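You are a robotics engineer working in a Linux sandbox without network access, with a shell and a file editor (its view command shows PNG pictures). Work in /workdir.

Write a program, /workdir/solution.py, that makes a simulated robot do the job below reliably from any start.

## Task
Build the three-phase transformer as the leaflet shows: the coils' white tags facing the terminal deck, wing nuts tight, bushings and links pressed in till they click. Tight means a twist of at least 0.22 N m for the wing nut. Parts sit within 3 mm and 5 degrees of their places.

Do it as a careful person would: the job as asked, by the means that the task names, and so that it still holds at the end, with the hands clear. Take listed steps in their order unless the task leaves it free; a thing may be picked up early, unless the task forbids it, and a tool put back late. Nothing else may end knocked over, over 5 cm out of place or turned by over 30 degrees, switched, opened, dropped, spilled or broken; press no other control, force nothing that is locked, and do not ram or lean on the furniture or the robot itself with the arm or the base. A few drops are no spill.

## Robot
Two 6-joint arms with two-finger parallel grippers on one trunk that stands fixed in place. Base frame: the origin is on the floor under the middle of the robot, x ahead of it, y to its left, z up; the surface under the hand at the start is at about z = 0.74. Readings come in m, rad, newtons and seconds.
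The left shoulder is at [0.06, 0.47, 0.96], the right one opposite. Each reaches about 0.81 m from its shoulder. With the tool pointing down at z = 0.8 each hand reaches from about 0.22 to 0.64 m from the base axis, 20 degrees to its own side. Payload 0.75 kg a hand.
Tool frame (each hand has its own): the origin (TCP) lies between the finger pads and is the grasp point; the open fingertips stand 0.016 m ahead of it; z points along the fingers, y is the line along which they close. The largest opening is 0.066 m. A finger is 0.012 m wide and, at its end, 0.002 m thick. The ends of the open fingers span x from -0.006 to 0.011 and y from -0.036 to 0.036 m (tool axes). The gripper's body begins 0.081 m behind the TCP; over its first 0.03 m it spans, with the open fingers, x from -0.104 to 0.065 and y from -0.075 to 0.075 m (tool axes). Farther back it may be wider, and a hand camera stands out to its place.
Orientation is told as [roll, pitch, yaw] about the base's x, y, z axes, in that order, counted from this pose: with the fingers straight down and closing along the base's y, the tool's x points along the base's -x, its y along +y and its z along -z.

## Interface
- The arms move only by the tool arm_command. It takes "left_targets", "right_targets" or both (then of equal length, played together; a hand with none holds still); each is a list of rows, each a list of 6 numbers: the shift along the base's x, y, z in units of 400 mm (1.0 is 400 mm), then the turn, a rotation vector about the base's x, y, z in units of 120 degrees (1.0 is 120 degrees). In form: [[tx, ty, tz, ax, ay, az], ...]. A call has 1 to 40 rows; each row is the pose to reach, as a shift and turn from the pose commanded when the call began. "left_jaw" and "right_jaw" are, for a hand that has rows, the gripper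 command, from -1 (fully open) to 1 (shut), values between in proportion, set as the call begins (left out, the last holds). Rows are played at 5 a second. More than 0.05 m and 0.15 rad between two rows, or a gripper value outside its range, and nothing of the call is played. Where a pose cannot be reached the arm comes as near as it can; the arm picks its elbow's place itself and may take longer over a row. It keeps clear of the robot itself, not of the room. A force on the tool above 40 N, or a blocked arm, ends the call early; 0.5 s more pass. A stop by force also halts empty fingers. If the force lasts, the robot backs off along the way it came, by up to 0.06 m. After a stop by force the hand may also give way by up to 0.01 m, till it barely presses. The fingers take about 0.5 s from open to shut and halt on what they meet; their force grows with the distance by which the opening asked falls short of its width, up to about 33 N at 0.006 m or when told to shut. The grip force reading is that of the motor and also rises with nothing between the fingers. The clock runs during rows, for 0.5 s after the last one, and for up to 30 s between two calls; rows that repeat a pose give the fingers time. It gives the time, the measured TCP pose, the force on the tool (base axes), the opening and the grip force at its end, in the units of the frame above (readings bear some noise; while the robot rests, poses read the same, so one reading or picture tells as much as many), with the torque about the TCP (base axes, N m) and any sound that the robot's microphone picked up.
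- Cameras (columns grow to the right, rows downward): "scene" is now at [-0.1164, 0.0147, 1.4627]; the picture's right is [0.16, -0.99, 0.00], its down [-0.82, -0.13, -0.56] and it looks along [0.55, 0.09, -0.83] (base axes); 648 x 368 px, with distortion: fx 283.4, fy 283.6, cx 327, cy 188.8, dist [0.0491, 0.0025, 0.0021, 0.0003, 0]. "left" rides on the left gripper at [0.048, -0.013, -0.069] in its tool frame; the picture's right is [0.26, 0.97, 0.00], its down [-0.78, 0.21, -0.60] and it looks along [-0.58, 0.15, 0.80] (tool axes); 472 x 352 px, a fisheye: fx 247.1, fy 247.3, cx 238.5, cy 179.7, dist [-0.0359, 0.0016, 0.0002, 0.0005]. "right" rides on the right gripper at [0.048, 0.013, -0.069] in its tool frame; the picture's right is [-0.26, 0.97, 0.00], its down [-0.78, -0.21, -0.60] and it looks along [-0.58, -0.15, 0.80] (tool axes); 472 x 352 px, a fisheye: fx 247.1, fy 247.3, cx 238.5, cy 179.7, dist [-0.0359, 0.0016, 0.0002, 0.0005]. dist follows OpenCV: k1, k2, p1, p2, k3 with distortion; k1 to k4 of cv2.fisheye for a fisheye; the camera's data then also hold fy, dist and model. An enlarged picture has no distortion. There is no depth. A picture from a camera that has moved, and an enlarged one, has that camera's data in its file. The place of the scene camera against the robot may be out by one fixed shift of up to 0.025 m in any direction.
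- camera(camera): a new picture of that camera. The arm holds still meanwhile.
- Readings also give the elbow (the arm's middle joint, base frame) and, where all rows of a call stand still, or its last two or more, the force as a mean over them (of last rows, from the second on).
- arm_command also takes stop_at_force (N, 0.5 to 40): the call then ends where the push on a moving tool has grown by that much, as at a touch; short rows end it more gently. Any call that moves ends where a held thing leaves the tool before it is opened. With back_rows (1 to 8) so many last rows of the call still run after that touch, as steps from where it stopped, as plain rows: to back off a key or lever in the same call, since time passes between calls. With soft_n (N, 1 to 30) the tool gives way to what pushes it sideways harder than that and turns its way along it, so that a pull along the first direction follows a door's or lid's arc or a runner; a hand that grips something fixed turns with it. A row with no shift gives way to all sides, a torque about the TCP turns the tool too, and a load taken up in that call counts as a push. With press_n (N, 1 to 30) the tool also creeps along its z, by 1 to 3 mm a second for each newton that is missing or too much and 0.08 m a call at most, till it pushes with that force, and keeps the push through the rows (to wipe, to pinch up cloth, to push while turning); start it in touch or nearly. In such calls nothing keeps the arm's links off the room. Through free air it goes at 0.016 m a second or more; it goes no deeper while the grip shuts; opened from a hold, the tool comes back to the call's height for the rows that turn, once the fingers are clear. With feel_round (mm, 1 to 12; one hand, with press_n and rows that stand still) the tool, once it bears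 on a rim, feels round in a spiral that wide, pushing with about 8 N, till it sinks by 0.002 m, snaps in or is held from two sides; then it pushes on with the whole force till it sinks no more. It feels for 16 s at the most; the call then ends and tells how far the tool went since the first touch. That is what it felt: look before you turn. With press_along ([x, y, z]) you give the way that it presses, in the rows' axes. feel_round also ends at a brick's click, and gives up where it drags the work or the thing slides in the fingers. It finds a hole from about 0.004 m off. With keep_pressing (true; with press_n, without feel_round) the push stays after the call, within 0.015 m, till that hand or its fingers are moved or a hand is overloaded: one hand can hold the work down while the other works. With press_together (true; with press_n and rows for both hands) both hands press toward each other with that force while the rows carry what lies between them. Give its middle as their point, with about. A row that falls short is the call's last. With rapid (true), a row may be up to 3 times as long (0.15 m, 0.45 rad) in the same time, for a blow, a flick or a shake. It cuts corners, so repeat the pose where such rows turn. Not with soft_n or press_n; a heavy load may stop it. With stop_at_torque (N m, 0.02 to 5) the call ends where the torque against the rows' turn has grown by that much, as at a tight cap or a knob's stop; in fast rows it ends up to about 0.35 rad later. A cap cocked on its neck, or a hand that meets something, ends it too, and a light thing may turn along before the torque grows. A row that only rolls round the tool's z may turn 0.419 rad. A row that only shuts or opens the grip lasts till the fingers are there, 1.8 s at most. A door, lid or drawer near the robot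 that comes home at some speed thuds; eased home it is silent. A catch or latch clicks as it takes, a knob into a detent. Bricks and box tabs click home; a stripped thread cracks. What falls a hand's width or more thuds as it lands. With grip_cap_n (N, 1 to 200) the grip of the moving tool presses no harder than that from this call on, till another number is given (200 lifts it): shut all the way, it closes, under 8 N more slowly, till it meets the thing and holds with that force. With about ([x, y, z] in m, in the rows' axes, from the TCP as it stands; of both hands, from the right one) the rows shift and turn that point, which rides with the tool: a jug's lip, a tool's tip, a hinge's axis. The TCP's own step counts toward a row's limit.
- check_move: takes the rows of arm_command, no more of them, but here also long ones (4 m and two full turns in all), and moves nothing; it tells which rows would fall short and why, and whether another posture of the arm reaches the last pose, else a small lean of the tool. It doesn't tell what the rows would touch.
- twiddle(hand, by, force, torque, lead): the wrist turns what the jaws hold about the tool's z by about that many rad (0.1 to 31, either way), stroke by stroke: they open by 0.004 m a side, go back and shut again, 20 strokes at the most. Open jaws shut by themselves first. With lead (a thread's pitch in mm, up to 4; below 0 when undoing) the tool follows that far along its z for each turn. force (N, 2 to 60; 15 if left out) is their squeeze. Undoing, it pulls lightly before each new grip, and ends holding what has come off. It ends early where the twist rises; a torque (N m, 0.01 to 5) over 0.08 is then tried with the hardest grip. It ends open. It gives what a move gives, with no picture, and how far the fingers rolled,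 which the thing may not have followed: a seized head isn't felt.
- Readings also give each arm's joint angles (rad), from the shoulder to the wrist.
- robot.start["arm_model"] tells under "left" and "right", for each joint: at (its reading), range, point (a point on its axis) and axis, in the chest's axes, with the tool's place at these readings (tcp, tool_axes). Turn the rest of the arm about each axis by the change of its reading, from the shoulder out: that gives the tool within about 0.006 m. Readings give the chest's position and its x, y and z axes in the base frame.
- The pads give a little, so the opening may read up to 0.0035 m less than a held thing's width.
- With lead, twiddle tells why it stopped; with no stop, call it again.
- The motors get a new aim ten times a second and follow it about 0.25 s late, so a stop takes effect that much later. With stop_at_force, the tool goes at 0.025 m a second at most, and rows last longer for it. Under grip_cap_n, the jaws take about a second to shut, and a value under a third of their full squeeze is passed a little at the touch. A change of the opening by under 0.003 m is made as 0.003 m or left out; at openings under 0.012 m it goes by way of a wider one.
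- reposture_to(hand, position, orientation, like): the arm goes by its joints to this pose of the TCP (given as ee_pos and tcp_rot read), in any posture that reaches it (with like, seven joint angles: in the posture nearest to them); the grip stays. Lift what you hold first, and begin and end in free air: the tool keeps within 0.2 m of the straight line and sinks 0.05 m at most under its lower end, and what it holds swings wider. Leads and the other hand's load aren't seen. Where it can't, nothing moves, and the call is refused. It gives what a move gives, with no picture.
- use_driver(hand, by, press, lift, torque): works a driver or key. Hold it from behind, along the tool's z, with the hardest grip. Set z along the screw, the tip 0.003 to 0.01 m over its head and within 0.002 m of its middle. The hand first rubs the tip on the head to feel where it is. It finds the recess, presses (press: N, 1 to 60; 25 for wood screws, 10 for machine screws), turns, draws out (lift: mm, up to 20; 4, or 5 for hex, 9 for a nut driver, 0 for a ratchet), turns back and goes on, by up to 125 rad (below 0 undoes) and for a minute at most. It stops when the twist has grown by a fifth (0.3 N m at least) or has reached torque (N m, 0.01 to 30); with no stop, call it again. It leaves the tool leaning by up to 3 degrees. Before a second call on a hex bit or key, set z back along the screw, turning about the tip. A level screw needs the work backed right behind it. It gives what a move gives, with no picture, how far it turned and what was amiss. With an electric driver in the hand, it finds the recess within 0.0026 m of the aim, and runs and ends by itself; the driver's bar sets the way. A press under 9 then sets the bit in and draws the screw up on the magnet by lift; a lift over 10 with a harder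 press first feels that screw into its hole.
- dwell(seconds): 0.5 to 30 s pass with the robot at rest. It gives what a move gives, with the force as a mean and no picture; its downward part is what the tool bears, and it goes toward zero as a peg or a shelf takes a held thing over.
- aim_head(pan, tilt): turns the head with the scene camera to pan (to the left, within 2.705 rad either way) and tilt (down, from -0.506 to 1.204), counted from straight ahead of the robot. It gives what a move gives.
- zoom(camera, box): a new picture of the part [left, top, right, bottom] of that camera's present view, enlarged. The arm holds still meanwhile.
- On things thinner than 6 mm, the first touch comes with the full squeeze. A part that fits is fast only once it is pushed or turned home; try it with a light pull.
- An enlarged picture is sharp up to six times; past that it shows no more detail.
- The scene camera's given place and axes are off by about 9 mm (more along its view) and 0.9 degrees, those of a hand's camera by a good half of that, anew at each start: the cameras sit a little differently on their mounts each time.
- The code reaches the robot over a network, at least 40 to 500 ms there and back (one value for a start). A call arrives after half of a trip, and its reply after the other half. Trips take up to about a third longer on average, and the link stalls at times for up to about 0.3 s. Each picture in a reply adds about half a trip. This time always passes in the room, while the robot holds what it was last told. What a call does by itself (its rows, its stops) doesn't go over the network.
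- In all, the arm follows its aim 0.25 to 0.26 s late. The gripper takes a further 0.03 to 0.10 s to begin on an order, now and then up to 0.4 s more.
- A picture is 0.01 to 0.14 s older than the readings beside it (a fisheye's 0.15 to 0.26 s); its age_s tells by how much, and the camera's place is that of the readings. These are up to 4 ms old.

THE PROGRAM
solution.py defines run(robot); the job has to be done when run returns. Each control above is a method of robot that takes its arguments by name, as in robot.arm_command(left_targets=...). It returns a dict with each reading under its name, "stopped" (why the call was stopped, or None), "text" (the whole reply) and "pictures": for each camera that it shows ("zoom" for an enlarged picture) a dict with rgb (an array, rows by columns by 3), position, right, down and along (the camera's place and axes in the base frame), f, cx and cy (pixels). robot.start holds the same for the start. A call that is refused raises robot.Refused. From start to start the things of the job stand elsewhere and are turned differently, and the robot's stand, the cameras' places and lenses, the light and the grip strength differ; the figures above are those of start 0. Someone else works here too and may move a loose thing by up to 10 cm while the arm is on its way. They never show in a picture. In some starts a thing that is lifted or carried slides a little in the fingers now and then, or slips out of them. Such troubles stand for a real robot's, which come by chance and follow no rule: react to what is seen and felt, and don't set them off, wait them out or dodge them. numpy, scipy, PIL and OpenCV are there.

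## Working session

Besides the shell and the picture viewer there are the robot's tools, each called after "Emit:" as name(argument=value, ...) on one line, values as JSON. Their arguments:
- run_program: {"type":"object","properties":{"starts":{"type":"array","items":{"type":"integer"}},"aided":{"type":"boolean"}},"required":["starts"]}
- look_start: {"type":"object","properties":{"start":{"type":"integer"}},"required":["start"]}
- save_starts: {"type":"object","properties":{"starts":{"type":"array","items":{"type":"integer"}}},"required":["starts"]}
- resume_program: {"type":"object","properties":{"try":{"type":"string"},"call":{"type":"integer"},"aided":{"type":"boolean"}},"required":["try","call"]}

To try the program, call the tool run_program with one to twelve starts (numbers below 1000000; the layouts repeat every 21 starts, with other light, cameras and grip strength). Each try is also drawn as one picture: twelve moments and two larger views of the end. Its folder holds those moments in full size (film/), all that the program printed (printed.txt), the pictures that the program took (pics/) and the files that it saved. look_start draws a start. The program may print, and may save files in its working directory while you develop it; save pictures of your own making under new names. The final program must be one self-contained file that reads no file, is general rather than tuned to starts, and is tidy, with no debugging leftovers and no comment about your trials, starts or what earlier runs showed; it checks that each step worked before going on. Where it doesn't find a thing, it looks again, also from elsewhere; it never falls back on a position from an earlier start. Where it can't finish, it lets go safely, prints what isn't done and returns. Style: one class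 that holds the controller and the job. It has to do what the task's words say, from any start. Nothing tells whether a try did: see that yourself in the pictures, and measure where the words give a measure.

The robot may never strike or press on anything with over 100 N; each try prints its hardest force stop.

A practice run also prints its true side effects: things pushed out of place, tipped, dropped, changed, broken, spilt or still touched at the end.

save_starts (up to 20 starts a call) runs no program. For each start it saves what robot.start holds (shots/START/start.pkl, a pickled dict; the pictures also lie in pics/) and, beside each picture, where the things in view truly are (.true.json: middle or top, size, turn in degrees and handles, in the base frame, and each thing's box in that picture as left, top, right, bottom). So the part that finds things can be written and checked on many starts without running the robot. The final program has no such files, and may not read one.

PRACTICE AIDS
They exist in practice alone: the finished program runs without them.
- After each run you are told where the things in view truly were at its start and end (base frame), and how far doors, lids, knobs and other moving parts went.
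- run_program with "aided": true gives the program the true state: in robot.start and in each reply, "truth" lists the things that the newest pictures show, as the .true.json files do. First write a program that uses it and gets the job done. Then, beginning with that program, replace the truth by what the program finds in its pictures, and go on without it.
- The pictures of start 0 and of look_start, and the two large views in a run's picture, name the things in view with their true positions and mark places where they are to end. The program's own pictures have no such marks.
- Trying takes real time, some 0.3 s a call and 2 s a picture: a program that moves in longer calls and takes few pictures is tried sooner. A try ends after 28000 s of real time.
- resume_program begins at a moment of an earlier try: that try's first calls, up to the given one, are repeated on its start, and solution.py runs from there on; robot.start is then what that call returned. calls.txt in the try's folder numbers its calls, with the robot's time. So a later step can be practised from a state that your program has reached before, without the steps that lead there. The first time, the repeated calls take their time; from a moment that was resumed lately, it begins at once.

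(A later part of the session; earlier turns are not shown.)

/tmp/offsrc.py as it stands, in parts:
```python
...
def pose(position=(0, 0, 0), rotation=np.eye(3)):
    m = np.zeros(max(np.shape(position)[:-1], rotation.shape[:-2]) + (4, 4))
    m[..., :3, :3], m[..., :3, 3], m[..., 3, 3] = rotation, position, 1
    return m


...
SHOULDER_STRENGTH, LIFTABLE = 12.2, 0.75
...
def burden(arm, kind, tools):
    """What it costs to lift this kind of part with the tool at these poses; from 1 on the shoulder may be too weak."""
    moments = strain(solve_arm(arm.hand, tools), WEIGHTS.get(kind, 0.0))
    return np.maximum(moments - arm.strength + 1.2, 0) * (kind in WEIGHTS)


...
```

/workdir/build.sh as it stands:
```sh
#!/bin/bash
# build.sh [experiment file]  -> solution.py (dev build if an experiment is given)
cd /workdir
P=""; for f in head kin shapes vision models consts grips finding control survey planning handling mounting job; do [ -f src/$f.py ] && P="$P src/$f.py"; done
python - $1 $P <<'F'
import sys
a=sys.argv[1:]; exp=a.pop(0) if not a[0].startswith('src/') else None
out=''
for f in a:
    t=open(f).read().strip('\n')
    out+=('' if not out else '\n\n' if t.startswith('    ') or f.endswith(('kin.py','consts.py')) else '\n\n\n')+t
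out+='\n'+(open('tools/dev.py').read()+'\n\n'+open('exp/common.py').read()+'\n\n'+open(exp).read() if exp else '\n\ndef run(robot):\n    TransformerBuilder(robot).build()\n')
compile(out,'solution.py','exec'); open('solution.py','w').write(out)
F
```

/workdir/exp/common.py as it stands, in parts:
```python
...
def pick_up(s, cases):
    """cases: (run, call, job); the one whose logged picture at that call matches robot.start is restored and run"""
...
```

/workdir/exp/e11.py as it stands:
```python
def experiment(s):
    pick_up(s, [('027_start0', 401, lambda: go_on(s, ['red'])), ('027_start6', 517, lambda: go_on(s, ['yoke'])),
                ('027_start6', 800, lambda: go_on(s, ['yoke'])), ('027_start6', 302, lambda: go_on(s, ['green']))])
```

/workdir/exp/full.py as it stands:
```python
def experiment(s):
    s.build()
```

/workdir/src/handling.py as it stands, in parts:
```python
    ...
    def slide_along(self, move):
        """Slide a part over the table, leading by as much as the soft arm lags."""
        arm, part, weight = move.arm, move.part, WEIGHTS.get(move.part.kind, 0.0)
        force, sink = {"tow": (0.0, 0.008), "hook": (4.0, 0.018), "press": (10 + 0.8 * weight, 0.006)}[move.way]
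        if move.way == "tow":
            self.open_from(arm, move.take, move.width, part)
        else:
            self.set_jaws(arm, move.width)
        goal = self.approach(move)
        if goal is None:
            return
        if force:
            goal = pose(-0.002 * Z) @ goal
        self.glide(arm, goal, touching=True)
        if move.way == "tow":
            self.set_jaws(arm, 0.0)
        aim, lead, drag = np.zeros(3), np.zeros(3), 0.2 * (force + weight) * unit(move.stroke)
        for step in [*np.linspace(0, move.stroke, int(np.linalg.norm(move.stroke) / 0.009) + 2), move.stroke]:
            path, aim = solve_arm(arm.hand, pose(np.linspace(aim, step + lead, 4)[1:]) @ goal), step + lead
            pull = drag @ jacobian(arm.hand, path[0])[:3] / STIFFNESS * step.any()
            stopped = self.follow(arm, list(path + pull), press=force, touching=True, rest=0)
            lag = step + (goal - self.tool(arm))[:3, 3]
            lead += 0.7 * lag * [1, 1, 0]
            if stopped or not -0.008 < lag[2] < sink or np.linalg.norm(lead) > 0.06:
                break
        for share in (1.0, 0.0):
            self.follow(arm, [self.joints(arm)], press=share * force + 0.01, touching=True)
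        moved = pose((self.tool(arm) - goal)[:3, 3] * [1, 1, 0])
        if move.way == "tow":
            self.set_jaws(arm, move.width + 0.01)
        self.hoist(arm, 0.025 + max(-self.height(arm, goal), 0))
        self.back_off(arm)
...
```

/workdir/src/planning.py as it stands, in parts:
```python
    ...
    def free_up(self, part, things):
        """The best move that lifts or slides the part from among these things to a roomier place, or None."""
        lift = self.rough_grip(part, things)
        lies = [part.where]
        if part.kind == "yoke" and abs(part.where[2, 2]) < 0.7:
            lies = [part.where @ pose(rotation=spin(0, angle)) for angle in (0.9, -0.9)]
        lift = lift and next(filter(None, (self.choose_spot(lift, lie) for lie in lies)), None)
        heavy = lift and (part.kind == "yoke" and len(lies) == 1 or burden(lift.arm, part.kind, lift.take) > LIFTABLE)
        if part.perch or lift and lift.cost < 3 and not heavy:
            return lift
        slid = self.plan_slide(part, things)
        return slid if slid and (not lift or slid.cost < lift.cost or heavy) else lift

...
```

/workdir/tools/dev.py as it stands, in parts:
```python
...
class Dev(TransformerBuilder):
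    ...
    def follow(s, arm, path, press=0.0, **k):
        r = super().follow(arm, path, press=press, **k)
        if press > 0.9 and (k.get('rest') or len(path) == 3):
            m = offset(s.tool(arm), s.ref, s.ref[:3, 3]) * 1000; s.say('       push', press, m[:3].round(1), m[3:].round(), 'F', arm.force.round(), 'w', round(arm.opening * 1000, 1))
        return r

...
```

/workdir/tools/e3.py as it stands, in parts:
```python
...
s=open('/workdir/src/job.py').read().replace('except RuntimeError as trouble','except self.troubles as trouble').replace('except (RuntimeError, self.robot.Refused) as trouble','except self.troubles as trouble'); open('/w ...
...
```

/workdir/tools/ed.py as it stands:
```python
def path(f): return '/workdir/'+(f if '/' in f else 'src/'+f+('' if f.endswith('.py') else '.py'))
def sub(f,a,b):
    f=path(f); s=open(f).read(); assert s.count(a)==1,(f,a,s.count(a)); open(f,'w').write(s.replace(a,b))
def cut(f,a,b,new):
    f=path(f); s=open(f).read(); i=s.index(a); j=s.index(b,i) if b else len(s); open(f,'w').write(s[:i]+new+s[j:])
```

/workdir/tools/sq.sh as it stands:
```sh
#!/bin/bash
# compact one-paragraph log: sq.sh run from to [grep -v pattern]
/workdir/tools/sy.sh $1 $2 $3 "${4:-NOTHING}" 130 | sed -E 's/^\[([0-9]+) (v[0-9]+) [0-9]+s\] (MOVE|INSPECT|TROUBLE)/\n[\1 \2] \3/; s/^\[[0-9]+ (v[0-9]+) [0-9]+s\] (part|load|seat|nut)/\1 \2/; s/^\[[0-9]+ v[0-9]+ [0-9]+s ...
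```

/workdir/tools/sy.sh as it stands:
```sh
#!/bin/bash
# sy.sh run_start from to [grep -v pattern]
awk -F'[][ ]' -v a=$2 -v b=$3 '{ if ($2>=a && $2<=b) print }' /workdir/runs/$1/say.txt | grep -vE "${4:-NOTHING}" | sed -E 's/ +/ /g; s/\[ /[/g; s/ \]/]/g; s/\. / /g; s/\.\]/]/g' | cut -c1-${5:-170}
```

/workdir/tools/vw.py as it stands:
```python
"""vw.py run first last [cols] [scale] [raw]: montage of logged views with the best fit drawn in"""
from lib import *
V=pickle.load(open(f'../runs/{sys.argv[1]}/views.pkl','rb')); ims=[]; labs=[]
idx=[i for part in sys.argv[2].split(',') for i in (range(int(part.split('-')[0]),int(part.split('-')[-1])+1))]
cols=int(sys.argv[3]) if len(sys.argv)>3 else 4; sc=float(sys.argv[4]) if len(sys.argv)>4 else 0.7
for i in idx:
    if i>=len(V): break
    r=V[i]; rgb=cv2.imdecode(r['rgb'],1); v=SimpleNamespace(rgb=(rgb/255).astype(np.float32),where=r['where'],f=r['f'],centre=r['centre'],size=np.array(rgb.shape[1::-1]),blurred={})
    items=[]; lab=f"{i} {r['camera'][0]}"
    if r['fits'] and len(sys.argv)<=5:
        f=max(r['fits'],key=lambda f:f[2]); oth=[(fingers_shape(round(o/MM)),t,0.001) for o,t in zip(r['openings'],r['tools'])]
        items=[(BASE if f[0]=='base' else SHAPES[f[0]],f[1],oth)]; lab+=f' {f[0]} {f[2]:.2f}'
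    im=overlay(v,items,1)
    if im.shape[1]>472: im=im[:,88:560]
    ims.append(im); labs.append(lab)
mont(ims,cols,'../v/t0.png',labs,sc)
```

Emit:
resume_program(try="027_start0", call=401, aided=true)

```text
start 0: the program ran to its end; ended at 1098 s after 105 calls; force stops 0; side effects: none; picture: runs/028_start0/film.png
truly, at the start (base frame, m): end ring middle [0.421, 0.236, 0.745], turned 22.0 degrees; inner coil middle [0.503, 0.188, 0.772], turned 63.0 degrees; yellow outer coil middle [0.601, 0.123, 0.768], turned -165.0 degrees; end ring middle [0.351, 0.111, 0.745], turned 70.0 degrees; inner coil middle [0.625, 0.268, 0.772], turned 170.0 degrees; green outer coil middle [0.544, 0.402, 0.768], turned -27.0 degrees; end ring middle [0.505, 0.278, 0.745], turned -84.0 degrees; inner coil middle [0.452, 0.415, 0.772], turned -179.0 degrees; red outer coil middle [0.641, -0.012, 0.768], turned 44.0 degrees; top yoke middle [0.526, -0.48, 0.75], turned 83.0 degrees; plug-in bushing middle [0.629, -0.204, 0.753], turned -85.0 degrees; plug-in bushing middle [0.537, -0.317, 0.753], turned 82.0 degrees; plug-in bushing middle [0.37, -0.125, 0.753], turned 18.0 degrees; wing nut middle [0.623, -0.274, 0.748], turned -82.0 degrees; star link middle [0.598, -0.411, 0.747], turned -17.0 degrees; wing nut middle [0.362, -0.442, 0.748], turned -126.0 degrees
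truly, at the end (base frame, m): end ring middle [0.57, -0.013, 0.779], turned -113.0 degrees; inner coil middle [0.571, -0.08, 0.817], turned 93.0 degrees; yellow outer coil middle [0.569, -0.012, 0.813], turned -90.0 degrees; end ring middle [0.57, -0.08, 0.779], turned -36.0 degrees; inner coil middle [0.569, -0.149, 0.817], turned 145.0 degrees; green outer coil middle [0.57, -0.08, 0.813], turned -91.0 degrees; end ring middle [0.57, -0.149, 0.779], turned -174.0 degrees; inner coil middle [0.57, -0.013, 0.817], turned -14.0 degrees; red outer coil middle [0.569, -0.148, 0.813], turned -91.0 degrees; top yoke middle [0.526, -0.48, 0.75], turned 83.0 degrees; plug-in bushing middle [0.629, -0.204, 0.753], turned -85.0 degrees; plug-in bushing middle [0.537, -0.317, 0.753], turned 82.0 degrees; plug-in bushing middle [0.37, -0.125, 0.753], turned 18.0 degrees; wing nut middle [0.623, -0.274, 0.748], turned -82.0 degrees; star link middle [0.598, -0.411, 0.747], turned -17.0 degrees; wing nut middle [0.362, -0.442, 0.748], turned -126.0 degrees
```

```bash
cd /workdir/tools; ./sq.sh 028_start0 0 200 | cut -c1-1200 | head -20
```

```text
[0 v-1 880s] RESUMED 027_start0 401; 
[0 v-1 880s] MOVE red left slide hook 4.3 [641 -18 769] h-55t50 [0 150 0] w40 gain 0.15; v0 part red 0.74/131 [-2.3 0.6 -2] [0.5 -0.5 -0.7]; g [2.4 2.9 0.3] [3 -3 9] F [-6 4 2] w40.0; v1 part red 0.69/126 [0.2 0.1 0] [-0 0 -0.1]; g [-0.3 -0.8 0.3] [-1 -2 -0] F [-5 4 1] w40.0; g [-0.4 -0.6 -0.4] [-3 -1 -9] F [-5 4 2] w40.0; push 4.0 [-4.5 0.5 -7.7] [2 9 -15] F [-2 1 3] w40.3; push 4.0 [-5.4 3.1 -8.1] [-3 10 -18] F [5 -6 4] w41.2; push 4.0 [5.7 36.1 -20.6] [16 25 7] F [4 -1 0] w40.0; push 4.0 [4.2 36.9 -21.1] [17 19 13] F [8 -4 -0] w39.3; push 4.0 [0.5 39.2 -20.8] [16 19 17] F [8 -4 -0] w39.3; push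 4.0 [-4.1 41.6 -20.9] [17 20 9] F [8 -4 -1] w39.3; push 4.0 [-8.2 46.5 -20.8] [15 22 -1] F [7 -4 -1] w39.2; push 4.0 [-10.1 51.4 -20.9] [13 23 -13] F [4 -6 -0] w39.2; push 4.0 [-10.7 59.4 -21] [10 29 -26] F [3 -6 -0] w39.2; push 4.0 [-8.7 70.9 -21.2] [5 30 -33] F [2 -6 -0] w39.2; push 4.0 [-1.6 89.8 -20.8] [4 31 -27] F [2 -4 -0] w39.6; push 4.0 [0.8 101.4 -20.8] [5 29 -21] F [4 -6 0] w39.5; push 4.0 [0.8 109.3 -20.8] [6 27 -19] F [4 -4 -0] w39.5; push 4.0 [-0 119.1 -20.9] [7 27 -16] F [4 -4 -0] w39.5; push 4.0 [-1 126.1 -20.8] [7 26 -14] F [4 -5 0] w39.5; push 4.0 [-1.7 133.5 -20.8] [8 26 
-14] F [5 -4 -0] w39.5; push 4.0 [-2 141.7 -20.7] [7 28 -14] F [4 -5 -1] w39.5; push 4.0 [-2.4 150.8 -20.7] [7 27 -14] F [3 -5 -1] w39.5; push 4.0 [-1.2 154.2 -20.8] [8 28 -12] F [3 -2 -1] w39.8; g [-0.4 -0.6 -0] [-3 1 -10] F [5 -2 -4] w40.0; g [-0.5 -0.3 -0.7] [-0 2 -1] F [5 -1 -3] w40.0; v2 part red 0.05/221 [-6.9 -28.6 1.9] [1.6 -0.6 122]; 
[31 v2] TROUBLE look round red; 
[32 v3] MOVE red left slide press -4.5 [628 38 769] h-55t57F [-57 57 0] w5 gain 1.13; v4 part red 0.79/97 [-2.3 0.1 -1] [-0.6 -0.2 0.5]; g [1.2 1.2 0.7] [5 4 -3] F [-4 3 2] w4.1; v5 part red 0.74/56 [-0.1 -0.1 0.3] [-0.6 -0.3 -0.3]; g [-1.1 -0.5 -0.7] [-1 6 -1] F [-4 2 2] w4.1; g [0.3 -1.2 1] [-6 -9 -3] F [-3 2 2] w4.1; push 12.16 [-2.9 -0.8 -3.1] [-3 -2 1] F [0 0 11] w4.3; push 12.16 [-6.4 8.2 -3.3] [-3 -2 -4] F [4 -2 11] w4.3; push 12.16 [-10.3 16.7 -3.2] [-2 -3 7] F [4 -1 10] w4.2; push 12.16 [-29.7 19.2 -20.3] [21 15 -6] F [0 1 2] w4.1; g [-0.5 -1.1 1] [-7 -5 -4] F [4 -3 -3] w4.1; g [-0.9 -1.5 -0.6] [2 -0 0] F [4 -3 -3] w4.1; v6 part red 0.08/61 [-4.1 -13.7 0.5] [-0.3 0.2 9.2]; 
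[48 v6] TROUBLE look round red; 
[49 v7] MOVE red left rough 2.2 [665 54 769] h-51t49F h-141t49F [254 -110 770] w56 a0 M13.0/12.2; v8 part red 0.71/204 [0.3 0.1 -2.4] [-0.6 -0.2 -0.3]; g [-0.3 -0.8 1] [-1 -2 -3] F [-4 1 2] w65.9; v9 part red 0.60/205 [-0.3 -0.3 0.2] [0.1 0 -0.2]; g [0.2 0.9 -0.5] [0 0 1] F [-5 3 2] w65.9; shut w 56.6 g 32.9 T [0.12 0.05 -0.07]; g [11.6 -5.7 -0.9] [2 -2 6] F [-2 0 -2] w56.6; v10 load True 0.55 4 [-0.6 0 -0.4] [-0 0 0]; v11 load True 0.58 8 [-0.4 0 -0.3] [0.2 -4.2 0.1]; g [5.3 -7.7 -0.1] [4 -1 1] F [7 -8 -6] w56.6; g [3.5 -6 -0.7] [3 -3 2] F [6 -8 -6] w56.6; g [1.3 -6.6 23.7] [-31 -19 -7] F [6 -8 -3] w65.9; v12 part red 0.63/209 [-0.1 0.4 -2.1] [-0.1 0.2 1.4]; 
[65 v12] MOVE red right relay 5.2 [283 -106 769] h-174t38F h-15t55 [340 1 740] w58 a0 M10.4/12.2; v13 part red 0.55/245 [0.6 -1.1 -3.2] [-0.4 0.9 0.7]; g [-0.1 -0.9 0.4] [-5 3 -0] F [1 1 2] w65.9; v14 part red 0.54/202 [0.2 0.6 -0] [0 -0 0.1]; g [2 0.9 1.6] [4 -2 0] F [4 5 -3] w65.9; shut w 57.5 g 33.4 T [-0.16 0.15 0.09]; g [-1.6 -1.3 -1.8] [-4 5 2] F [1 1 -6] w57.5; v15 load True 0.61 4 [0.5 -0.1 -0.4] [0 0.2 -0]; v16 load True 0.56 4 [0.6 -0.1 3.4] [-0.1 0 0.1]; g [-0.1 0.9 3.8] [4 0 -7] F [-1 -6 -2] w57.3; g [-0.4 -0.2 -0.3] [8 5 -0] F [-1 -1 0] w57.3; g [0.3 0.4 -1.1] [5 5 6] F [-0 0 -3] w65.9; v17 part red 0.55/241 [1.4 -0.3 -0.7] [0.2 1.7 0]; 
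[82 v17] MOVE red right seat d0 L0 2.6 [341 -1 769] h137t26 h45t25 [566 -153 785] w58 a0 M11.0/12.2; v18 part red 0.78/225 [-3.2 1.5 -2.2] [-0.8 -2.6 2]; g [-1 -0.4 1.3] [-3 1 -5] F [-2 -4 0] w65.9; v19 part red 0.74/225 [-0.5 0.1 -0.1] [0.1 -0 0.2]; g [1 -0.9 -0.2] [-4 0 -1] F [-3 -4 1] w65.9; shut w 57.4 g 32.8 T [0.01 -0.07 -0.01]; g [-0 0.4 -1.9] [-0 -1 -1] F [2 1 -6] w57.4; v20 load True 0.81 8 [1 -0.4 -0.5] [-0.1 -0.1 0]; v21 load True 0.72 8 [0.1 -0 -0.1] [-0 0 0.1]; g [-0.8 0.9 1.6] [4 -2 8] F [0 -0 -2] w57.4; v22 load True 0.73 8 [0 -0 0.1] [0.1 0.1 0]; v23 seat 0.74/298 [0.3 0 -0.2] [-0.5 0.2 -0]; g [2 -1 0.9] [-4 -1 -8] F [-6 -3 -4] w57.4; g [-1.3 0.3 -2.6] [-1 6 9] F [7 4 -4] w57.4; g [1.7 0.1 1.3] [4 -5 -9] F [1 0 -5] w57.4; g [-1 -0.4 -1.4] [-2 3 10] F [0 0 -2] w57.4; g [-0.4 0.1 1.6] [-1 1 8] F [4 1 -1] w57.4; g [-2.5 1 -2] [-9 9 8] F [4 4 -2] w65.9; 
[105 v24] INSPECT red True 0.84 [0.4 0.5 -0.3] [0.2 0.2 -1.4] [('TRUE', [569, -148, 813], -91.0, 0)]; real 187; 
```

Emit:
resume_program(try="027_start6", call=800, aided=true)

```text
start 6: the program ran to its end; ended at 1499 s after 121 calls; force stops 0; side effects: none; picture: runs/029_start6/film.png
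truly, at the start (base frame, m): end ring middle [0.486, 0.285, 0.745], turned -78.0 degrees; inner coil middle [0.446, 0.203, 0.772], turned -80.0 degrees; yellow outer coil middle [0.58, 0.331, 0.768], turned 9.0 degrees; end ring middle [0.351, 0.214, 0.745], turned -120.0 degrees; inner coil middle [0.686, 0.483, 0.772], turned -142.0 degrees; green outer coil middle [0.769, 0.315, 0.768], turned -158.0 degrees; end ring middle [0.223, 0.289, 0.745], turned -96.0 degrees; inner coil middle [0.473, 0.432, 0.772], turned 119.0 degrees; red outer coil middle [0.368, -0.024, 0.768], turned 92.0 degrees; top yoke middle [0.644, -0.144, 0.75], turned 95.0 degrees; plug-in bushing middle [0.615, 0.179, 0.753], turned 176.0 degrees; plug-in bushing middle [0.511, -0.241, 0.753], turned -117.0 degrees; plug-in bushing middle [0.501, -0.156, 0.753], turned 104.0 degrees; wing nut middle [0.369, 0.056, 0.748], turned 142.0 degrees; star link middle [0.364, -0.237, 0.747], turned -14.0 degrees; wing nut middle [0.669, -0.27, 0.748], turned -26.0 degrees
truly, at the end (base frame, m): end ring middle [0.57, 0.088, 0.779], turned -78.0 degrees; inner coil middle [0.569, 0.088, 0.817], turned 39.0 degrees; yellow outer coil middle [0.569, 0.088, 0.813], turned -89.0 degrees; end ring middle [0.57, 0.02, 0.779], turned 165.0 degrees; inner coil middle [0.569, -0.048, 0.817], turned -144.0 degrees; green outer coil middle [0.57, 0.019, 0.813], turned -89.0 degrees; end ring middle [0.57, -0.048, 0.779], turned -65.0 degrees; inner coil middle [0.569, 0.02, 0.817], turned -123.0 degrees; red outer coil middle [0.569, -0.049, 0.813], turned -89.0 degrees; top yoke middle [0.571, 0.019, 0.862], turned 90.0 degrees; plug-in bushing middle [0.615, 0.179, 0.753], turned 176.0 degrees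; plug-in bushing middle [0.511, -0.241, 0.753], turned -117.0 degrees; plug-in bushing middle [0.501, -0.156, 0.753], turned 104.0 degrees; wing nut middle [0.369, 0.056, 0.748], turned 142.0 degrees; star link middle [0.364, -0.237, 0.747], turned -14.0 degrees; wing nut middle [0.334, -0.143, 0.748], turned -147.0 degrees
yoke: the part does not slide down
yoke: the part does not sit right
```

```bash
cd /workdir/tools; ./sq.sh 029_start6 0 200 | cut -c1-1200 | head -20; python vw.py 028_start0 1-9 5 0.6
```

```text
[0 v-1 1310s] RESUMED 027_start6 800; 
[0 v-1 1310s] MOVE yoke left rough 0.5 [463 320 752] h39t31F h-155t54F [386 258 748] w21 a0 M9.8/12.2; v0 part yoke 0.99/122 [-3.6 -0.3 -1.3] [-0.2 0.3 -0.1]; g [-1.7 1.1 -0.2] [0 5 2] F [-2 2 2] w36.8; v1 part yoke 0.99/112 [0.3 -0.3 -0] [0.2 -0.2 -0]; g [1 -0.5 1.3] [2 -4 4] F [-2 2 1] w36.8; shut w 20.7 g 32.8 T [-0.04 0.01 0.01]; g [3.4 -0.7 3.3] [-5 -7 -2] F [2 -1 -9] w20.7; v3 load True 0.51 10 [0.1 0.2 1] [1.1 0 -0.6]; v5 load True 0.7 6 [3.4 -1 -1.9] [2.7 0.1 1.5]; g [-0.4 0.5 0.9] [-4 -0 -2] F [-3 2 -4] w20.7; g [1.4 -0.3 0.7] [-2 -3 4] F [-6 3 3] w20.7; g [2.6 -2 -3.5] [5 -13 13] F [-4 1 2] w38.6; v6 part yoke 0.64/244 [6.4 -1.9 -1.1] [0.3 0.1 -0]; 
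[19 v6] MOVE yoke left seat d0 L0 6.4 [388 258 751] h76t55 h-90t55 [579 22 852] w24 a0 M10.6/12.2; v7 part yoke 0.66/198 [0.6 -0.6 -0] [-0.3 -0 0.4]; g [-0.5 1.5 -1.1] [-1 5 0] F [1 -2 1] w38.6; v8 part yoke 0.60/198 [0 -0.1 0.2] [0.2 0 -0.1]; g [1.1 -0.3 -0.9] [1 -3 1] F [1 -2 1] w38.6; shut w 23.7 g 33.0 T [-0.21 0.17 0.18]; g [-1 2.4 4.1] [14 -0 9] F [3 -4 -10] w23.7; v10 load True 0.6 6 [1.7 -1.5 -1.1] [0.3 0.6 -0.3]; v12 load True 0.73 6 [-0.9 1.1 1.2] [-0 -0 0.6]; g [0.2 1.1 -6.3] [10 15 -2] F [-0 -0 -4] w23.7; v14 load True 0.75 6 [-1 -1.3 -0.7] [0.8 -0.9 0.6]; v15 seat 0.67/66 [0.4 -0.4 0.6] [0.1 0 0.1]; g [3.9 0 5] [-11 -1 6] F [-8 4 -6] w23.7; g [3.3 1.2 -2.7] [2 3 11] F [4 0 -1] w23.7; g [2.3 0.9 -1.5] [1 -5 -3] F [-2 2 -6] w23.7; g [1.5 1.8 0.1] [-6 12 11] F [4 -1 1] w23.7; g [2.4 2.2 21.7] [-31 17 15] F [-6 9 13] w23.7; press from 22.7; push 3 [2 2.1 23] [-13 16 18] F [1 0 4] w23.7; push 6 [2 2.2 23] [-12 15 19] F [9 -4 6] w23.7; press False to 23.0; g [1.3 0 -8.7] [10 14 2] F [-4 1 -6] w23.7; g [1.8 -0.8 -0.2] [0 -1 4] F [-4 3 -6] w23.7; 
[48 v15] TROUBLE yoke: the part does not slide down; put away, strength 12.2; v17 load True 0.52 10 [-0.3 2 -2.1] [4.7 -0 -8]; g [-0.3 1.1 0.3] [-4 1 -5] F [2 -2 -3] w23.7; g [2 0.2 3.1] [-1 -2 0] F [-5 2 -0] w23.7; g [2.9 -0.7 -2.4] [5 -14 11] F [-6 1 2] w41.6; v18 part yoke 0.70/198 [-0.6 -2.1 0.1] [-0.2 0.3 1.5]; glide False err [-34.8 -10.5 -26.5] [0 0 0] F [-3 1 0] w57.7; g [0.2 -0.4 1.4] [-1 -5 0] F [-8 2 2] w57.7; SURVEY missing []; 
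[67 v26] MOVE yoke left seat d0 L0 7.6 [401 238 751] h16t55 h-90t55 [579 22 852] w24 a0 M9.1/12.2; v27 part yoke 0.64/198 [1.3 0 -0.1] [-0.2 -0.3 -0.3]; g [-1.8 -1.1 0.5] [5 2 -6] F [-1 2 2] w39.8; v28 part yoke 0.61/198 [0 -0.3 0] [-0.7 -0 0]; g [-0.9 -0.8 -0.7] [1 3 -3] F [-2 1 3] w39.8; shut w 23.7 g 33.4 T [0.15 0.08 0.18]; g [3.5 0.8 4] [4 -17 10] F [1 -2 -10] w23.7; v30 load True 0.45 10 [5 1.4 3.6] [-3.1 4.8 3]; v32 load True 0.7 6 [0.7 5.5 -0.1] [-1.7 -0.5 -5.6]; g [-0.7 -0.7 0.4] [3 0 1] F [-8 4 -5] w23.7; v34 load True 0.76 6 [0.1 -0.5 0.3] [0.1 0.3 0.6]; v35 seat 0.73/78 [0.6 -0.4 0.7] [-0 0 0.1]; g [-0.5 -1.4 -0.4] [0 0 0] F [-9 5 -6] w23.7; g [-0.2 -1 0.3] [-4 -1 -1] F [-5 2 -5] w23.7; g [-0.7 -0.2 -2.3] [1 2 -0] F [3 -1 -5] w23.7; g [-0.7 1.9 -0.6] [-1 -1 -0] F [-4 1 -4] w23.7; g [3.3 1.2 16.1] [-19 14 12] F [-12 11 3] w23.7; press from 17.1; push 3 [2.8 1.3 16.4] [-14 17 12] F [1 -1 0] w23.7; push 6 [2.5 1.4 16.1] [-14 11 12] F [3 -0 4] w23.7; press False to 16.1; g [-1.6 0.6 3.9] [2 3 -0] F [9 -3 -2] w41.6; 
[98 v36] INSPECT yoke False 0.72 [-0.1 0.7 19.8] [-1.9 -0 2] [('TRUE', [566, 21, 886], 87.0, 7)]; 
[98 v36] TROUBLE yoke: the part does not sit right; SURVEY missing []; 
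[107 v45] INSPECT yoke False 0.72 [-0.1 0.8 19.8] [-2 -0.1 1.9] [('TRUE', [566, 21, 886], 87.0, 7)]; 
[107 v45] MOVE yoke left seat d0 L0 5.2 [579 22 882] h-88t67F h-90t65F [579 22 852] w24 a0 M14.8/12.2; v46 part yoke 0.53/190 [-4.4 3.8 -0.4] [-1.6 -0 -4.9]; g [1.2 1.1 -0.5] [2 1 5] F [-6 3 1] w41.6; v47 part yoke 0.71/176 [-0.2 -1.5 1.6] [-3.1 0.3 -0.3]; g [1.1 -0.5 1.1] [-0 0 4] F [-6 4 2] w41.6; shut w 23.7 g 33.3 T [0.31 -0.04 0.03]; v49 load True 0.6 6 [3.4 -0.2 -0.1] [0.7 -0.3 0.5]; g [1 -1.2 0.4] [-7 -9 -6] F [1 1 0] w23.7; g [-1.4 -0.6 0.7] [-4 -1 -1] F [8 -3 -1] w39.8; 
[121 v50] INSPECT yoke True 0.75 [0.1 -0.9 0.4] [-0 0.1 -0.1] [('TRUE', [571, 19, 862], 90.0, 0)]; real 177; 
```

View /workdir/v/t0.png

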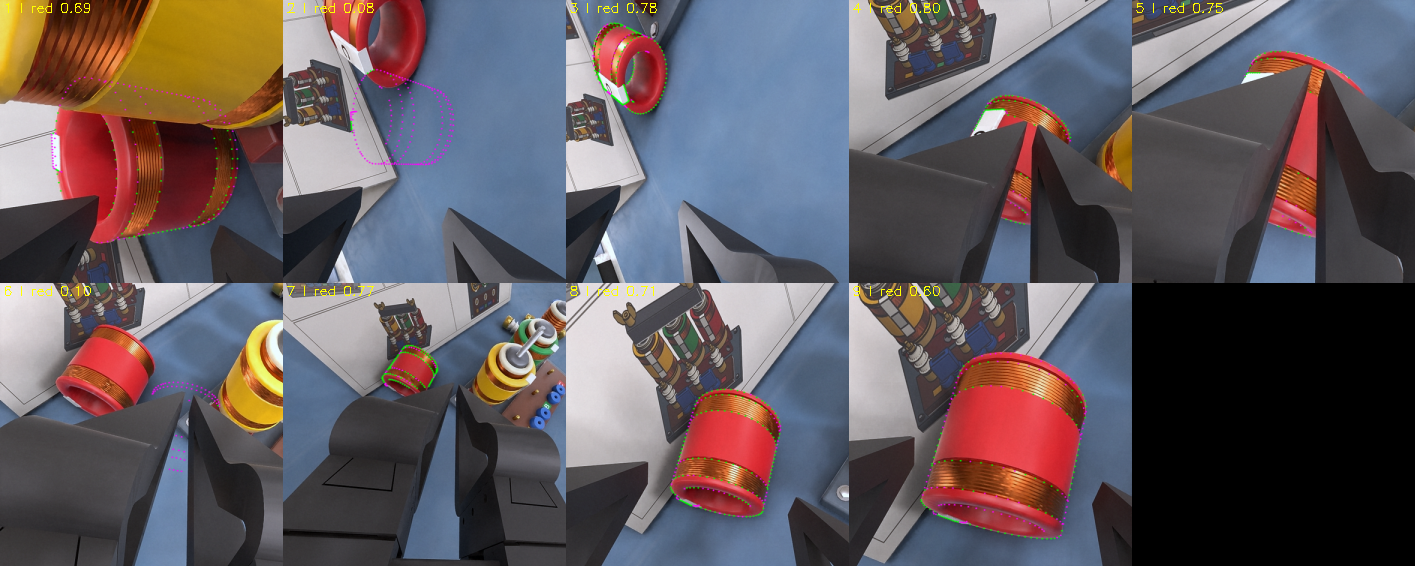

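```bash
cd /workdir/tools && cat > e_.py <<'E'
from ed import *
sub('handling', '''force, sink = {"tow": (0.0, 0.008), "hook": (4.0, 0.018), "press": (10 + 0.8 * weight, 0.006)}[move.way]''', '''force = (10 + 0.8 * weight) * (move.way == "press")''')
sub('handling', "if stopped or not -0.008 < lag[2] < sink or", "if stopped or abs(lag[2]) > 0.007 or")
sub('handling', """        if force:
            goal = pose(-0.002 * Z) @ goal
""", """        if move.way != "tow":
            goal = pose(-0.002 * Z) @ goal
""")
sub('planning', '''        heavy = lift and (part.kind == "yoke" and len(lies) == 1 or burden(lift.arm, part.kind, lift.take) > LIFTABLE)
        if part.perch or lift and lift.cost < 3 and not heavy:''', '''        heavy = lift and abs(part.where[2, 2]) > 0.9 and (part.kind == "yoke" or burden(lift.arm, part.kind, lift.take) > LIFTABLE)
        if part.perch or lift and lift.cost < 3 and not heavy:''')
sub('/workdir/tools/dev.py'[9:], "if press > 0.9 and (k.get('rest') or len(path) == 3):", "if press > 0.9 and k.get('rest') or len(path) == 3 and k.get('rest') == 0 and k.get('touching') and hasattr(s, 'ref'):")
E
python e_.py; cd ..; ./build.sh exp/e11.py
```

```text
(no output)
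```

Emit:
resume_program(try="027_start0", call=401)

```text
start 0: the program ran to its end; ended at 1115 s after 123 calls; force stops 0; side effects: none; picture: runs/030_start0/film.png
truly, at the start (base frame, m): end ring middle [0.421, 0.236, 0.745], turned 22.0 degrees; inner coil middle [0.503, 0.188, 0.772], turned 63.0 degrees; yellow outer coil middle [0.601, 0.123, 0.768], turned -165.0 degrees; end ring middle [0.351, 0.111, 0.745], turned 70.0 degrees; inner coil middle [0.625, 0.268, 0.772], turned 170.0 degrees; green outer coil middle [0.544, 0.402, 0.768], turned -27.0 degrees; end ring middle [0.505, 0.278, 0.745], turned -84.0 degrees; inner coil middle [0.452, 0.415, 0.772], turned -179.0 degrees; red outer coil middle [0.641, -0.012, 0.768], turned 44.0 degrees; top yoke middle [0.526, -0.48, 0.75], turned 83.0 degrees; plug-in bushing middle [0.629, -0.204, 0.753], turned -85.0 degrees; plug-in bushing middle [0.537, -0.317, 0.753], turned 82.0 degrees; plug-in bushing middle [0.37, -0.125, 0.753], turned 18.0 degrees; wing nut middle [0.623, -0.274, 0.748], turned -82.0 degrees; star link middle [0.598, -0.411, 0.747], turned -17.0 degrees; wing nut middle [0.362, -0.442, 0.748], turned -126.0 degrees
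truly, at the end (base frame, m): end ring middle [0.57, -0.013, 0.779], turned -113.0 degrees; inner coil middle [0.571, -0.08, 0.817], turned 93.0 degrees; yellow outer coil middle [0.569, -0.012, 0.813], turned -90.0 degrees; end ring middle [0.57, -0.08, 0.779], turned -36.0 degrees; inner coil middle [0.569, -0.148, 0.817], turned 142.0 degrees; green outer coil middle [0.57, -0.08, 0.813], turned -91.0 degrees; end ring middle [0.57, -0.149, 0.779], turned -174.0 degrees; inner coil middle [0.57, -0.013, 0.817], turned -14.0 degrees; red outer coil middle [0.57, -0.148, 0.813], turned -92.0 degrees; top yoke middle [0.526, -0.48, 0.75], turned 83.0 degrees; plug-in bushing middle [0.629, -0.204, 0.753], turned -85.0 degrees; plug-in bushing middle [0.537, -0.317, 0.753], turned 82.0 degrees; plug-in bushing middle [0.37, -0.125, 0.753], turned 18.0 degrees; wing nut middle [0.623, -0.274, 0.748], turned -82.0 degrees; star link middle [0.598, -0.411, 0.747], turned -17.0 degrees; wing nut middle [0.362, -0.442, 0.748], turned -126.0 degrees
```

```bash
cd /workdir/tools; ./sq.sh 030_start0 0 200 | cut -c1-1200 | head -8
```

```text
[0 v-1 880s] RESUMED 027_start0 401; 
[0 v-1 880s] MOVE red left slide hook 4.3 [641 -18 769] h-55t50 [0 150 0] w40 gain 0.15; v0 part red 0.77/132 [-2.4 0.8 -2.1] [0.6 -0.6 -0.8]; g [2.6 3.7 0.1] [-1 -5 8] F [-6 4 2] w40.0; v1 part red 0.70/129 [0.2 -0.1 -0.2] [-0.1 0.2 -0]; g [1.9 2.3 -0.1] [1 0 3] F [-5 4 1] w40.0; g [1.2 -0.7 1.3] [-2 -3 -3] F [-4 4 2] w40.0; push 0.0 [-1.4 -0.2 -3.5] [-3 4 1] F [3 -2 -3] w40.0; push 0.0 [-1.2 7.9 -2.1] [-3 -4 -4] F [8 -5 -2] w40.0; push 0.0 [-3.3 15.3 -0.5] [-5 -7 -9] F [6 -6 -3] w40.0; push 0.0 [-3.9 25 1.1] [-8 -9 -10] F [6 -5 -2] w40.2; push 0.0 [-2.8 34.5 2.1] [-9 -11 -11] F [5 -4 -2] w40.3;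 push 0.0 [3.9 54.1 0.7] [-7 -9 6] F [5 -2 -2] w40.0; push 0.0 [-1.3 57.3 -3.2] [-2 -2 7] F [5 -3 -3] w40.0; push 0.0 [-3.6 61.3 -3.6] [-2 -2 2] F [5 -3 -4] w40.0; push 0.0 [-1.4 71.9 -4] [3 1 3] F [6 -4 -4] w40.0; push 0.0 [-2.8 79.4 -3.4] [4 -1 1] F [5 -3 -3] w40.0; push 0.0 [-2.7 88.4 -4.1] [3 0 3] F [6 -3 -5] w40.0; push 0.0 [-2 97.9 -3.7] [2 -1 3] F [6 -3 -3] w40.0; push 0.0 [-2.6 106.7 -3.4] [1 0 4] F [6 -2 -4] w40.0; push 0.0 [-2.3 115.3 -3.8] [1 1 3] F [5 -2 -3] w40.0; push 0.0 [-2 124.2 -3.2] [1 -1 3] F [6 -2 -3] w40.0; push 0.0 [-1.7 133.2 -3] [-0 -0 4] F [5 -2 -3] w40.0; push 0.0
 [-2.3 142.6 -3.6] [-0 -0 4] F [6 -2 -3] w40.0; push 0.0 [-3 150.3 -3.5] [-2 1 4] F [6 -2 -4] w40.0; push 0.0 [-3.7 150.6 -5] [2 6 1] F [-4 2 2] w40.0; g [-0.3 -1.5 0.3] [-2 1 -8] F [5 -1 -4] w40.0; g [-0.7 -1.2 -0.1] [-1 1 -0] F [5 -2 -2] w40.0; v2 part red 0.06/208 [0.7 -34.3 3.4] [-3.5 -0.3 -35.4]; 
[31 v2] TROUBLE look round red; 
[32 v3] MOVE red left slide hook 2.4 [639 9 769] h-55t45 [0 150 0] w50 gain 0.14; v4 part red 0.74/188 [0 0.7 -2.1] [-0.5 -0.2 1.3]; g [2 2.6 0.4] [-3 0 5] F [-6 4 2] w50.0; v5 part red 0.66/185 [-0.3 -0.1 0.3] [0 0.2 -0.1]; g [1.3 2.3 0.9] [-0 -5 4] F [-6 4 2] w50.0; g [1.4 0.1 0] [1 5 -0] F [-2 1 1] w50.0; push 0.0 [0.6 0.5 -3.2] [-1 3 1] F [6 -4 -3] w50.0; push 0.0 [-0.5 8 -1.9] [-1 -2 -1] F [7 -5 -4] w50.1; push 0.0 [-0.9 16 -0.4] [-3 -5 -4] F [7 -6 -2] w50.3; push 0.0 [-1.2 23.9 0.7] [-5 -7 -6] F [7 -5 -2] w50.3; push 0.0 [0 35.7 1.8] [-2 -9 -7] F [7 -5 -2] w50.3; push 0.0 [-0.2 43.7 2.6] [-5 -11 -8] F [6 -4 -1] w50.3; push 0.0 [-0.4 52.6 3.4] [-6 -12 -9] F [5 -4 -1] w50.4; g [-0.1 -0.1 -1.4] [4 6 -2] F [4 -2 -2] w50.0; g [2.6 -2.2 5] [-7 -14 0] F [6 -3 -2] w50.0; v6 part red 0.83/195 [2.5 -9.8 -0.4] [0.3 -0.2 5.1]; 
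[51 v6] MOVE red left slide hook 1.6 [641 52 769] h-35t35 [-36 135 0] w50 gain 0.16; v7 part red 0.78/186 [-0.3 0.2 -2] [-0.7 0.2 -0.2]; g [0.8 1.4 0.2] [3 6 5] F [-6 4 2] w50.0; v8 part red 0.75/180 [0.1 -0.1 0.1] [-0.1 -0.1 -0]; g [0 1.2 -1.1] [2 3 -1] F [-6 4 1] w50.0; g [1.4 0.1 1.5] [-1 -1 -0] F [-6 5 2] w50.0; push 0.0 [2.1 1.3 -2.7] [1 -6 7] F [3 -3 -2] w50.0; push 0.0 [-0.8 10.2 -3.5] [-0 -5 4] F [7 -6 -4] w50.0; push 0.0 [-6 14.2 -1.4] [-1 -9 -3] F [7 -6 -2] w50.1; push 0.0 [-8.7 21.2 0.2] [-5 -12 -7] F [7 -6 -2] w50.3; push 0.0 [-10.2 32.2 1.6] [-6 -14 -8] F [5 -6 -2] w50.3; push 0.0 [-11.5 41.4 1.8] [-7 -16 -9] F [6 -6 -1] w50.3; push 0.0 [-13.8 51.2 1.9] [-4 -12 -5] F [7 -4 -1] w50.3; push 0.0 [-15.4 58.9 1.8] [-5 -13 -6] F [6 -5 -1] w50.3; push 0.0 [-17.6 67.5 1.4] [-6 -13 -5] F [6 -5 -1] w50.3; push 0.0 [-20.9 77.1 1.2] [-5 -13 -4] F [6 -4 -1] w50.3; push 0.0 [-22.9 84.5 0.8] [-5 -12 -5] F [6 -4 -1] w50.3; push 0.0 [-25 94 0.7] [-5 -12 -3] F [5 -5 -2] w50.3; push 0.0 [-27.1 101.8 1.6] [-7 -14 -3] F [5 -4 -2] w50.3; push 0.0 [-29.4 110.8 0.6] [-3 -15 -3] F [5 -3 -2] w50.3; push 0.0 [-31.5 118.6 1.2] [-3 -19 -3] F [4 -3 -1] w50.3; push 0.0 [-34.8 127.2 0.6] [-3 -15 -1] 
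F [4 -3 -1] w50.3; push 0.0 [-37 135.7 0.4] [-2 -10 -1] F [5 -3 -2] w50.3; push 0.0 [-36.6 136.4 -0.8] [2 -10 -3] F [-2 -1 2] w50.3; g [1.1 0.3 0.8] [3 -6 6] F [1 -1 -3] w50.0; g [0.3 -1.3 0.2] [-2 -2 -2] F [5 -2 -4] w50.0; v9 part red 0.82/189 [10.5 -12.9 -0.1] [-0.1 0.1 -7.4]; 
```

```bash
cd /workdir/tools && cat > e_.py <<'E'
from ed import *
sub('handling', "if stopped or abs(lag[2]) > 0.007 or", "if stopped or not -0.011 < lag[2] < 0.007 or")
sub('tools/dev.py', "if press > 0.9 and k.get('rest') or len(path) == 3 and k.get('rest') == 0 and k.get('touching') and hasattr(s, 'ref'):", "if press > 0.9 and k.get('rest') or len(path) == 3 and k.get('rest') == 0 and k.get('touching') and hasattr(s, 'ref') and s.n % 4 == 0:")
E
python e_.py; cd ..; ./build.sh exp/full.py
```

```text
(no output)
```

Emit:
run_program(starts=[7,9,27,25], aided=true)

```text
start 7: the program ran to its end; ended at 2341 s after 1163 calls; force stops 0; side effects: none; picture: runs/031_start7/film.png
truly, at the start (base frame, m): end ring middle [0.376, -0.064, 0.745], turned 6.0 degrees; inner coil middle [0.602, 0.239, 0.772], turned -8.0 degrees; yellow outer coil middle [0.446, 0.156, 0.768], turned -38.0 degrees; end ring middle [0.497, 0.277, 0.745], turned -51.0 degrees; inner coil middle [0.522, 0.174, 0.772], turned -4.0 degrees; green outer coil middle [0.614, 0.394, 0.768], turned 24.0 degrees; end ring middle [0.32, 0.355, 0.745], turned -88.0 degrees; inner coil middle [0.354, 0.186, 0.772], turned -96.0 degrees; red outer coil middle [0.601, 0.126, 0.768], turned 52.0 degrees; top yoke middle [0.688, -0.394, 0.75], turned 70.0 degrees; plug-in bushing middle [0.604, -0.263, 0.753], turned 3.0 degrees; plug-in bushing middle [0.461, -0.258, 0.753], turned 47.0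 degrees; plug-in bushing middle [0.296, -0.334, 0.753], turned -147.0 degrees; wing nut middle [0.334, 0.043, 0.748], turned -21.0 degrees; star link middle [0.549, -0.474, 0.747], turned -116.0 degrees; wing nut middle [0.398, -0.22, 0.748], turned -106.0 degrees
truly, at the end (base frame, m): end ring middle [0.57, -0.081, 0.779], turned 54.0 degrees; inner coil middle [0.569, -0.148, 0.817], turned 156.0 degrees; yellow outer coil middle [0.57, -0.013, 0.813], turned -90.0 degrees; end ring middle [0.57, -0.013, 0.779], turned -7.0 degrees; inner coil middle [0.57, -0.08, 0.817], turned 165.0 degrees; green outer coil middle [0.57, -0.08, 0.813], turned -87.0 degrees; end ring middle [0.57, -0.148, 0.779], turned -89.0 degrees; inner coil middle [0.571, -0.013, 0.817], turned 124.0 degrees; red outer coil middle [0.569, -0.149, 0.813], turned -90.0 degrees; top yoke middle [0.569, -0.081, 0.862], turned 90.0 degrees; plug-in bushing middle [0.506, -0.012, 0.789], turned -179.0 degrees; plug-in bushing middle [0.506, -0.148, 0.789], turned -179.0 degrees; plug-in bushing middle [0.506, -0.08, 0.789], turned 151.0 degrees; wing nut middle [0.57, -0.012, 0.884], turned 26.0 degrees; star link middle [0.472, -0.114, 0.78], turned 91.0 degrees; wing nut middle [0.57, -0.148, 0.884], turned -179.0 degrees
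The transformer is built.

start 9: the program ran to its end; ended at 2196 s after 1167 calls; force stops 1, the hardest at 40 N; side effects: none; picture: runs/031_start9/film.png
truly, at the start (base frame, m): end ring middle [0.477, 0.222, 0.745], turned 46.0 degrees; inner coil middle [0.484, -0.151, 0.772], turned 170.0 degrees; yellow outer coil middle [0.641, 0.289, 0.768], turned -57.0 degrees; end ring middle [0.367, 0.252, 0.745], turned 74.0 degrees; inner coil middle [0.593, 0.474, 0.772], turned -163.0 degrees; green outer coil middle [0.674, 0.448, 0.768], turned 47.0 degrees; end ring middle [0.357, 0.361, 0.745], turned 17.0 degrees; inner coil middle [0.388, 0.169, 0.772], turned -79.0 degrees; red outer coil middle [0.526, 0.324, 0.768], turned -120.0 degrees; top yoke middle [0.692, -0.338, 0.75], turned -1.0 degrees; plug-in bushing middle [0.368, -0.014, 0.753], turned -174.0 degrees; plug-in bushing middle [0.55, -0.386, 0.753], turned 3.0 degrees; plug-in bushing middle [0.681, -0.28, 0.753], turned -87.0 degrees; wing nut middle [0.375, 0.099, 0.748], turned 72.0 degrees; star link middle [0.31, -0.379, 0.747], turned 167.0 degrees; wing nut middle [0.511, -0.232, 0.748], turned 174.0 degrees
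truly, at the end (base frame, m): end ring middle [0.57, -0.049, 0.779], turned 34.0 degrees; inner coil middle [0.57, -0.049, 0.817], turned 80.0 degrees; yellow outer coil middle [0.57, 0.089, 0.813], turned -90.0 degrees; end ring middle [0.571, 0.087, 0.779], turned 149.0 degrees; inner coil middle [0.57, 0.089, 0.817], turned 57.0 degrees; green outer coil middle [0.571, 0.019, 0.813], turned -90.0 degrees; end ring middle [0.57, 0.02, 0.779], turned 152.0 degrees; inner coil middle [0.571, 0.019, 0.817], turned 78.0 degrees; red outer coil middle [0.57, -0.049, 0.813], turned -88.0 degrees; top yoke middle [0.57, 0.02, 0.862], turned 90.0 degrees; plug-in bushing middle [0.506, 0.02, 0.789], turned -170.0 degrees; plug-in bushing middle [0.506, 0.088, 0.789], turned -165.0 degrees; plug-in bushing middle [0.506, -0.048, 0.789], turned 135.0 degrees; wing nut middle [0.57, -0.048, 0.884], turned 37.0 degrees; star link middle [0.472, -0.014, 0.78], turned 90.0 degrees; wing nut middle [0.57, 0.088, 0.884], turned 109.0 degrees
green: the part does not sit right
yoke: the part slipped out of the fingers
nut: the part slipped out of the fingers
bushing: the part does not sit right
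bushing: the part slipped out of the fingers
The transformer is built.

start 27: the program ran to its end; ended at 2132 s after 1268 calls; force stops 0; side effects: none; picture: runs/031_start27/film.png
truly, at the start (base frame, m): end ring middle [0.486, 0.285, 0.745], turned -78.0 degrees; inner coil middle [0.446, 0.203, 0.772], turned -80.0 degrees; yellow outer coil middle [0.58, 0.331, 0.768], turned 9.0 degrees; end ring middle [0.351, 0.214, 0.745], turned -120.0 degrees; inner coil middle [0.687, 0.482, 0.772], turned -142.0 degrees; green outer coil middle [0.769, 0.315, 0.768], turned -158.0 degrees; end ring middle [0.223, 0.289, 0.745], turned -96.0 degrees; inner coil middle [0.473, 0.432, 0.772], turned 119.0 degrees; red outer coil middle [0.368, -0.024, 0.768], turned 92.0 degrees; top yoke middle [0.644, -0.144, 0.75], turned 95.0 degrees; plug-in bushing middle [0.615, 0.178, 0.753], turned 176.0 degrees; plug-in bushing middle [0.511, -0.241, 0.753], turned -117.0 degrees; plug-in bushing middle [0.501, -0.156, 0.753], turned 104.0 degrees; wing nut middle [0.369, 0.056, 0.748], turned 142.0 degrees; star link middle [0.363, -0.237, 0.747], turned -14.0 degrees; wing nut middle [0.669, -0.27, 0.748], turned -26.0 degrees
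truly, at the end (base frame, m): end ring middle [0.571, 0.088, 0.779], turned -78.0 degrees; inner coil middle [0.569, 0.088, 0.817], turned 39.0 degrees; yellow outer coil middle [0.57, 0.088, 0.813], turned -89.0 degrees; end ring middle [0.57, 0.019, 0.779], turned 170.0 degrees; inner coil middle [0.571, -0.049, 0.817], turned -145.0 degrees; green outer coil middle [0.571, 0.021, 0.813], turned -91.0 degrees; end ring middle [0.571, -0.048, 0.779], turned -94.0 degrees; inner coil middle [0.57, 0.02, 0.817], turned -124.0 degrees; red outer coil middle [0.571, -0.049, 0.813], turned -90.0 degrees; top yoke middle [0.57, 0.02, 0.862], turned -90.0 degrees; plug-in bushing middle [0.506, -0.048, 0.789], turned 172.0 degrees; plug-in bushing middle [0.506, 0.088, 0.789], turned -149.0 degrees; plug-in bushing middle [0.506, 0.02, 0.789], turned -167.0 degrees; wing nut middle [0.57, -0.048, 0.884], turned 56.0 degrees; star link middle [0.472, 0.054, 0.78], turned 90.0 degrees; wing nut middle [0.57, 0.088, 0.884], turned 31.0 degrees
The transformer is built.

start 25: the program ran to its end; ended at 1386 s after 736 calls; force stops 0; side effects: none; picture: runs/031_start25/film.png
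truly, at the start (base frame, m): end ring middle [0.44, 0.094, 0.745], turned -150.0 degrees; inner coil middle [0.453, -0.081, 0.772], turned 79.0 degrees; yellow outer coil middle [0.673, 0.218, 0.768], turned -146.0 degrees; end ring middle [0.315, 0.119, 0.745], turned 127.0 degrees; inner coil middle [0.452, 0.333, 0.772], turned -89.0 degrees; green outer coil middle [0.588, 0.452, 0.768], turned -163.0 degrees; end ring middle [0.571, 0.243, 0.745], turned -138.0 degrees; inner coil middle [0.528, 0.146, 0.772], turned -151.0 degrees; red outer coil middle [0.447, -0.003, 0.768], turned 103.0 degrees; top yoke middle [0.694, -0.216, 0.75], turned 100.0 degrees; plug-in bushing middle [0.527, -0.257, 0.753], turned 136.0 degrees; plug-in bushing middle [0.547, -0.499, 0.753], turned 86.0 degrees; plug-in bushing middle [0.475, -0.181, 0.753], turned -65.0 degrees; wing nut middle [0.615, -0.324, 0.748], turned -141.0 degrees; star link middle [0.458, -0.438, 0.747], turned 19.0 degrees; wing nut middle [0.403, -0.307, 0.748], turned 117.0 degrees
truly, at the end (base frame, m): end ring middle [0.62, -0.098, 0.779], turned -91.0 degrees; inner coil middle [0.62, -0.03, 0.817], turned -25.0 degrees; yellow outer coil middle [0.62, 0.038, 0.813], turned -89.0 degrees; end ring middle [0.62, -0.03, 0.779], turned 16.0 degrees; inner coil middle [0.619, 0.038, 0.817], turned 11.0 degrees; green outer coil middle [0.621, -0.03, 0.813], turned -89.0 degrees; end ring middle [0.62, 0.038, 0.779], turned -72.0 degrees; inner coil middle [0.621, -0.098, 0.817], turned -134.0 degrees; red outer coil middle [0.621, -0.097, 0.813], turned -89.0 degrees; top yoke middle [0.672, -0.245, 0.75], turned 100.0 degrees; plug-in bushing middle [0.556, 0.038, 0.789], turned -164.0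 degrees; plug-in bushing middle [0.556, -0.03, 0.789], turned 180.0 degrees; plug-in bushing middle [0.556, -0.098, 0.789], turned 167.0 degrees; wing nut middle [0.615, -0.324, 0.748], turned -141.0 degrees; star link middle [0.522, 0.004, 0.78], turned -90.0 degrees; wing nut middle [0.403, -0.307, 0.748], turned 117.0 degrees
yoke: no part is within reach
yoke: no part is within reach
yoke: no part is within reach
yoke: no part is within reach
link: the part does not go in
Not done: yoke, nut, nut
```

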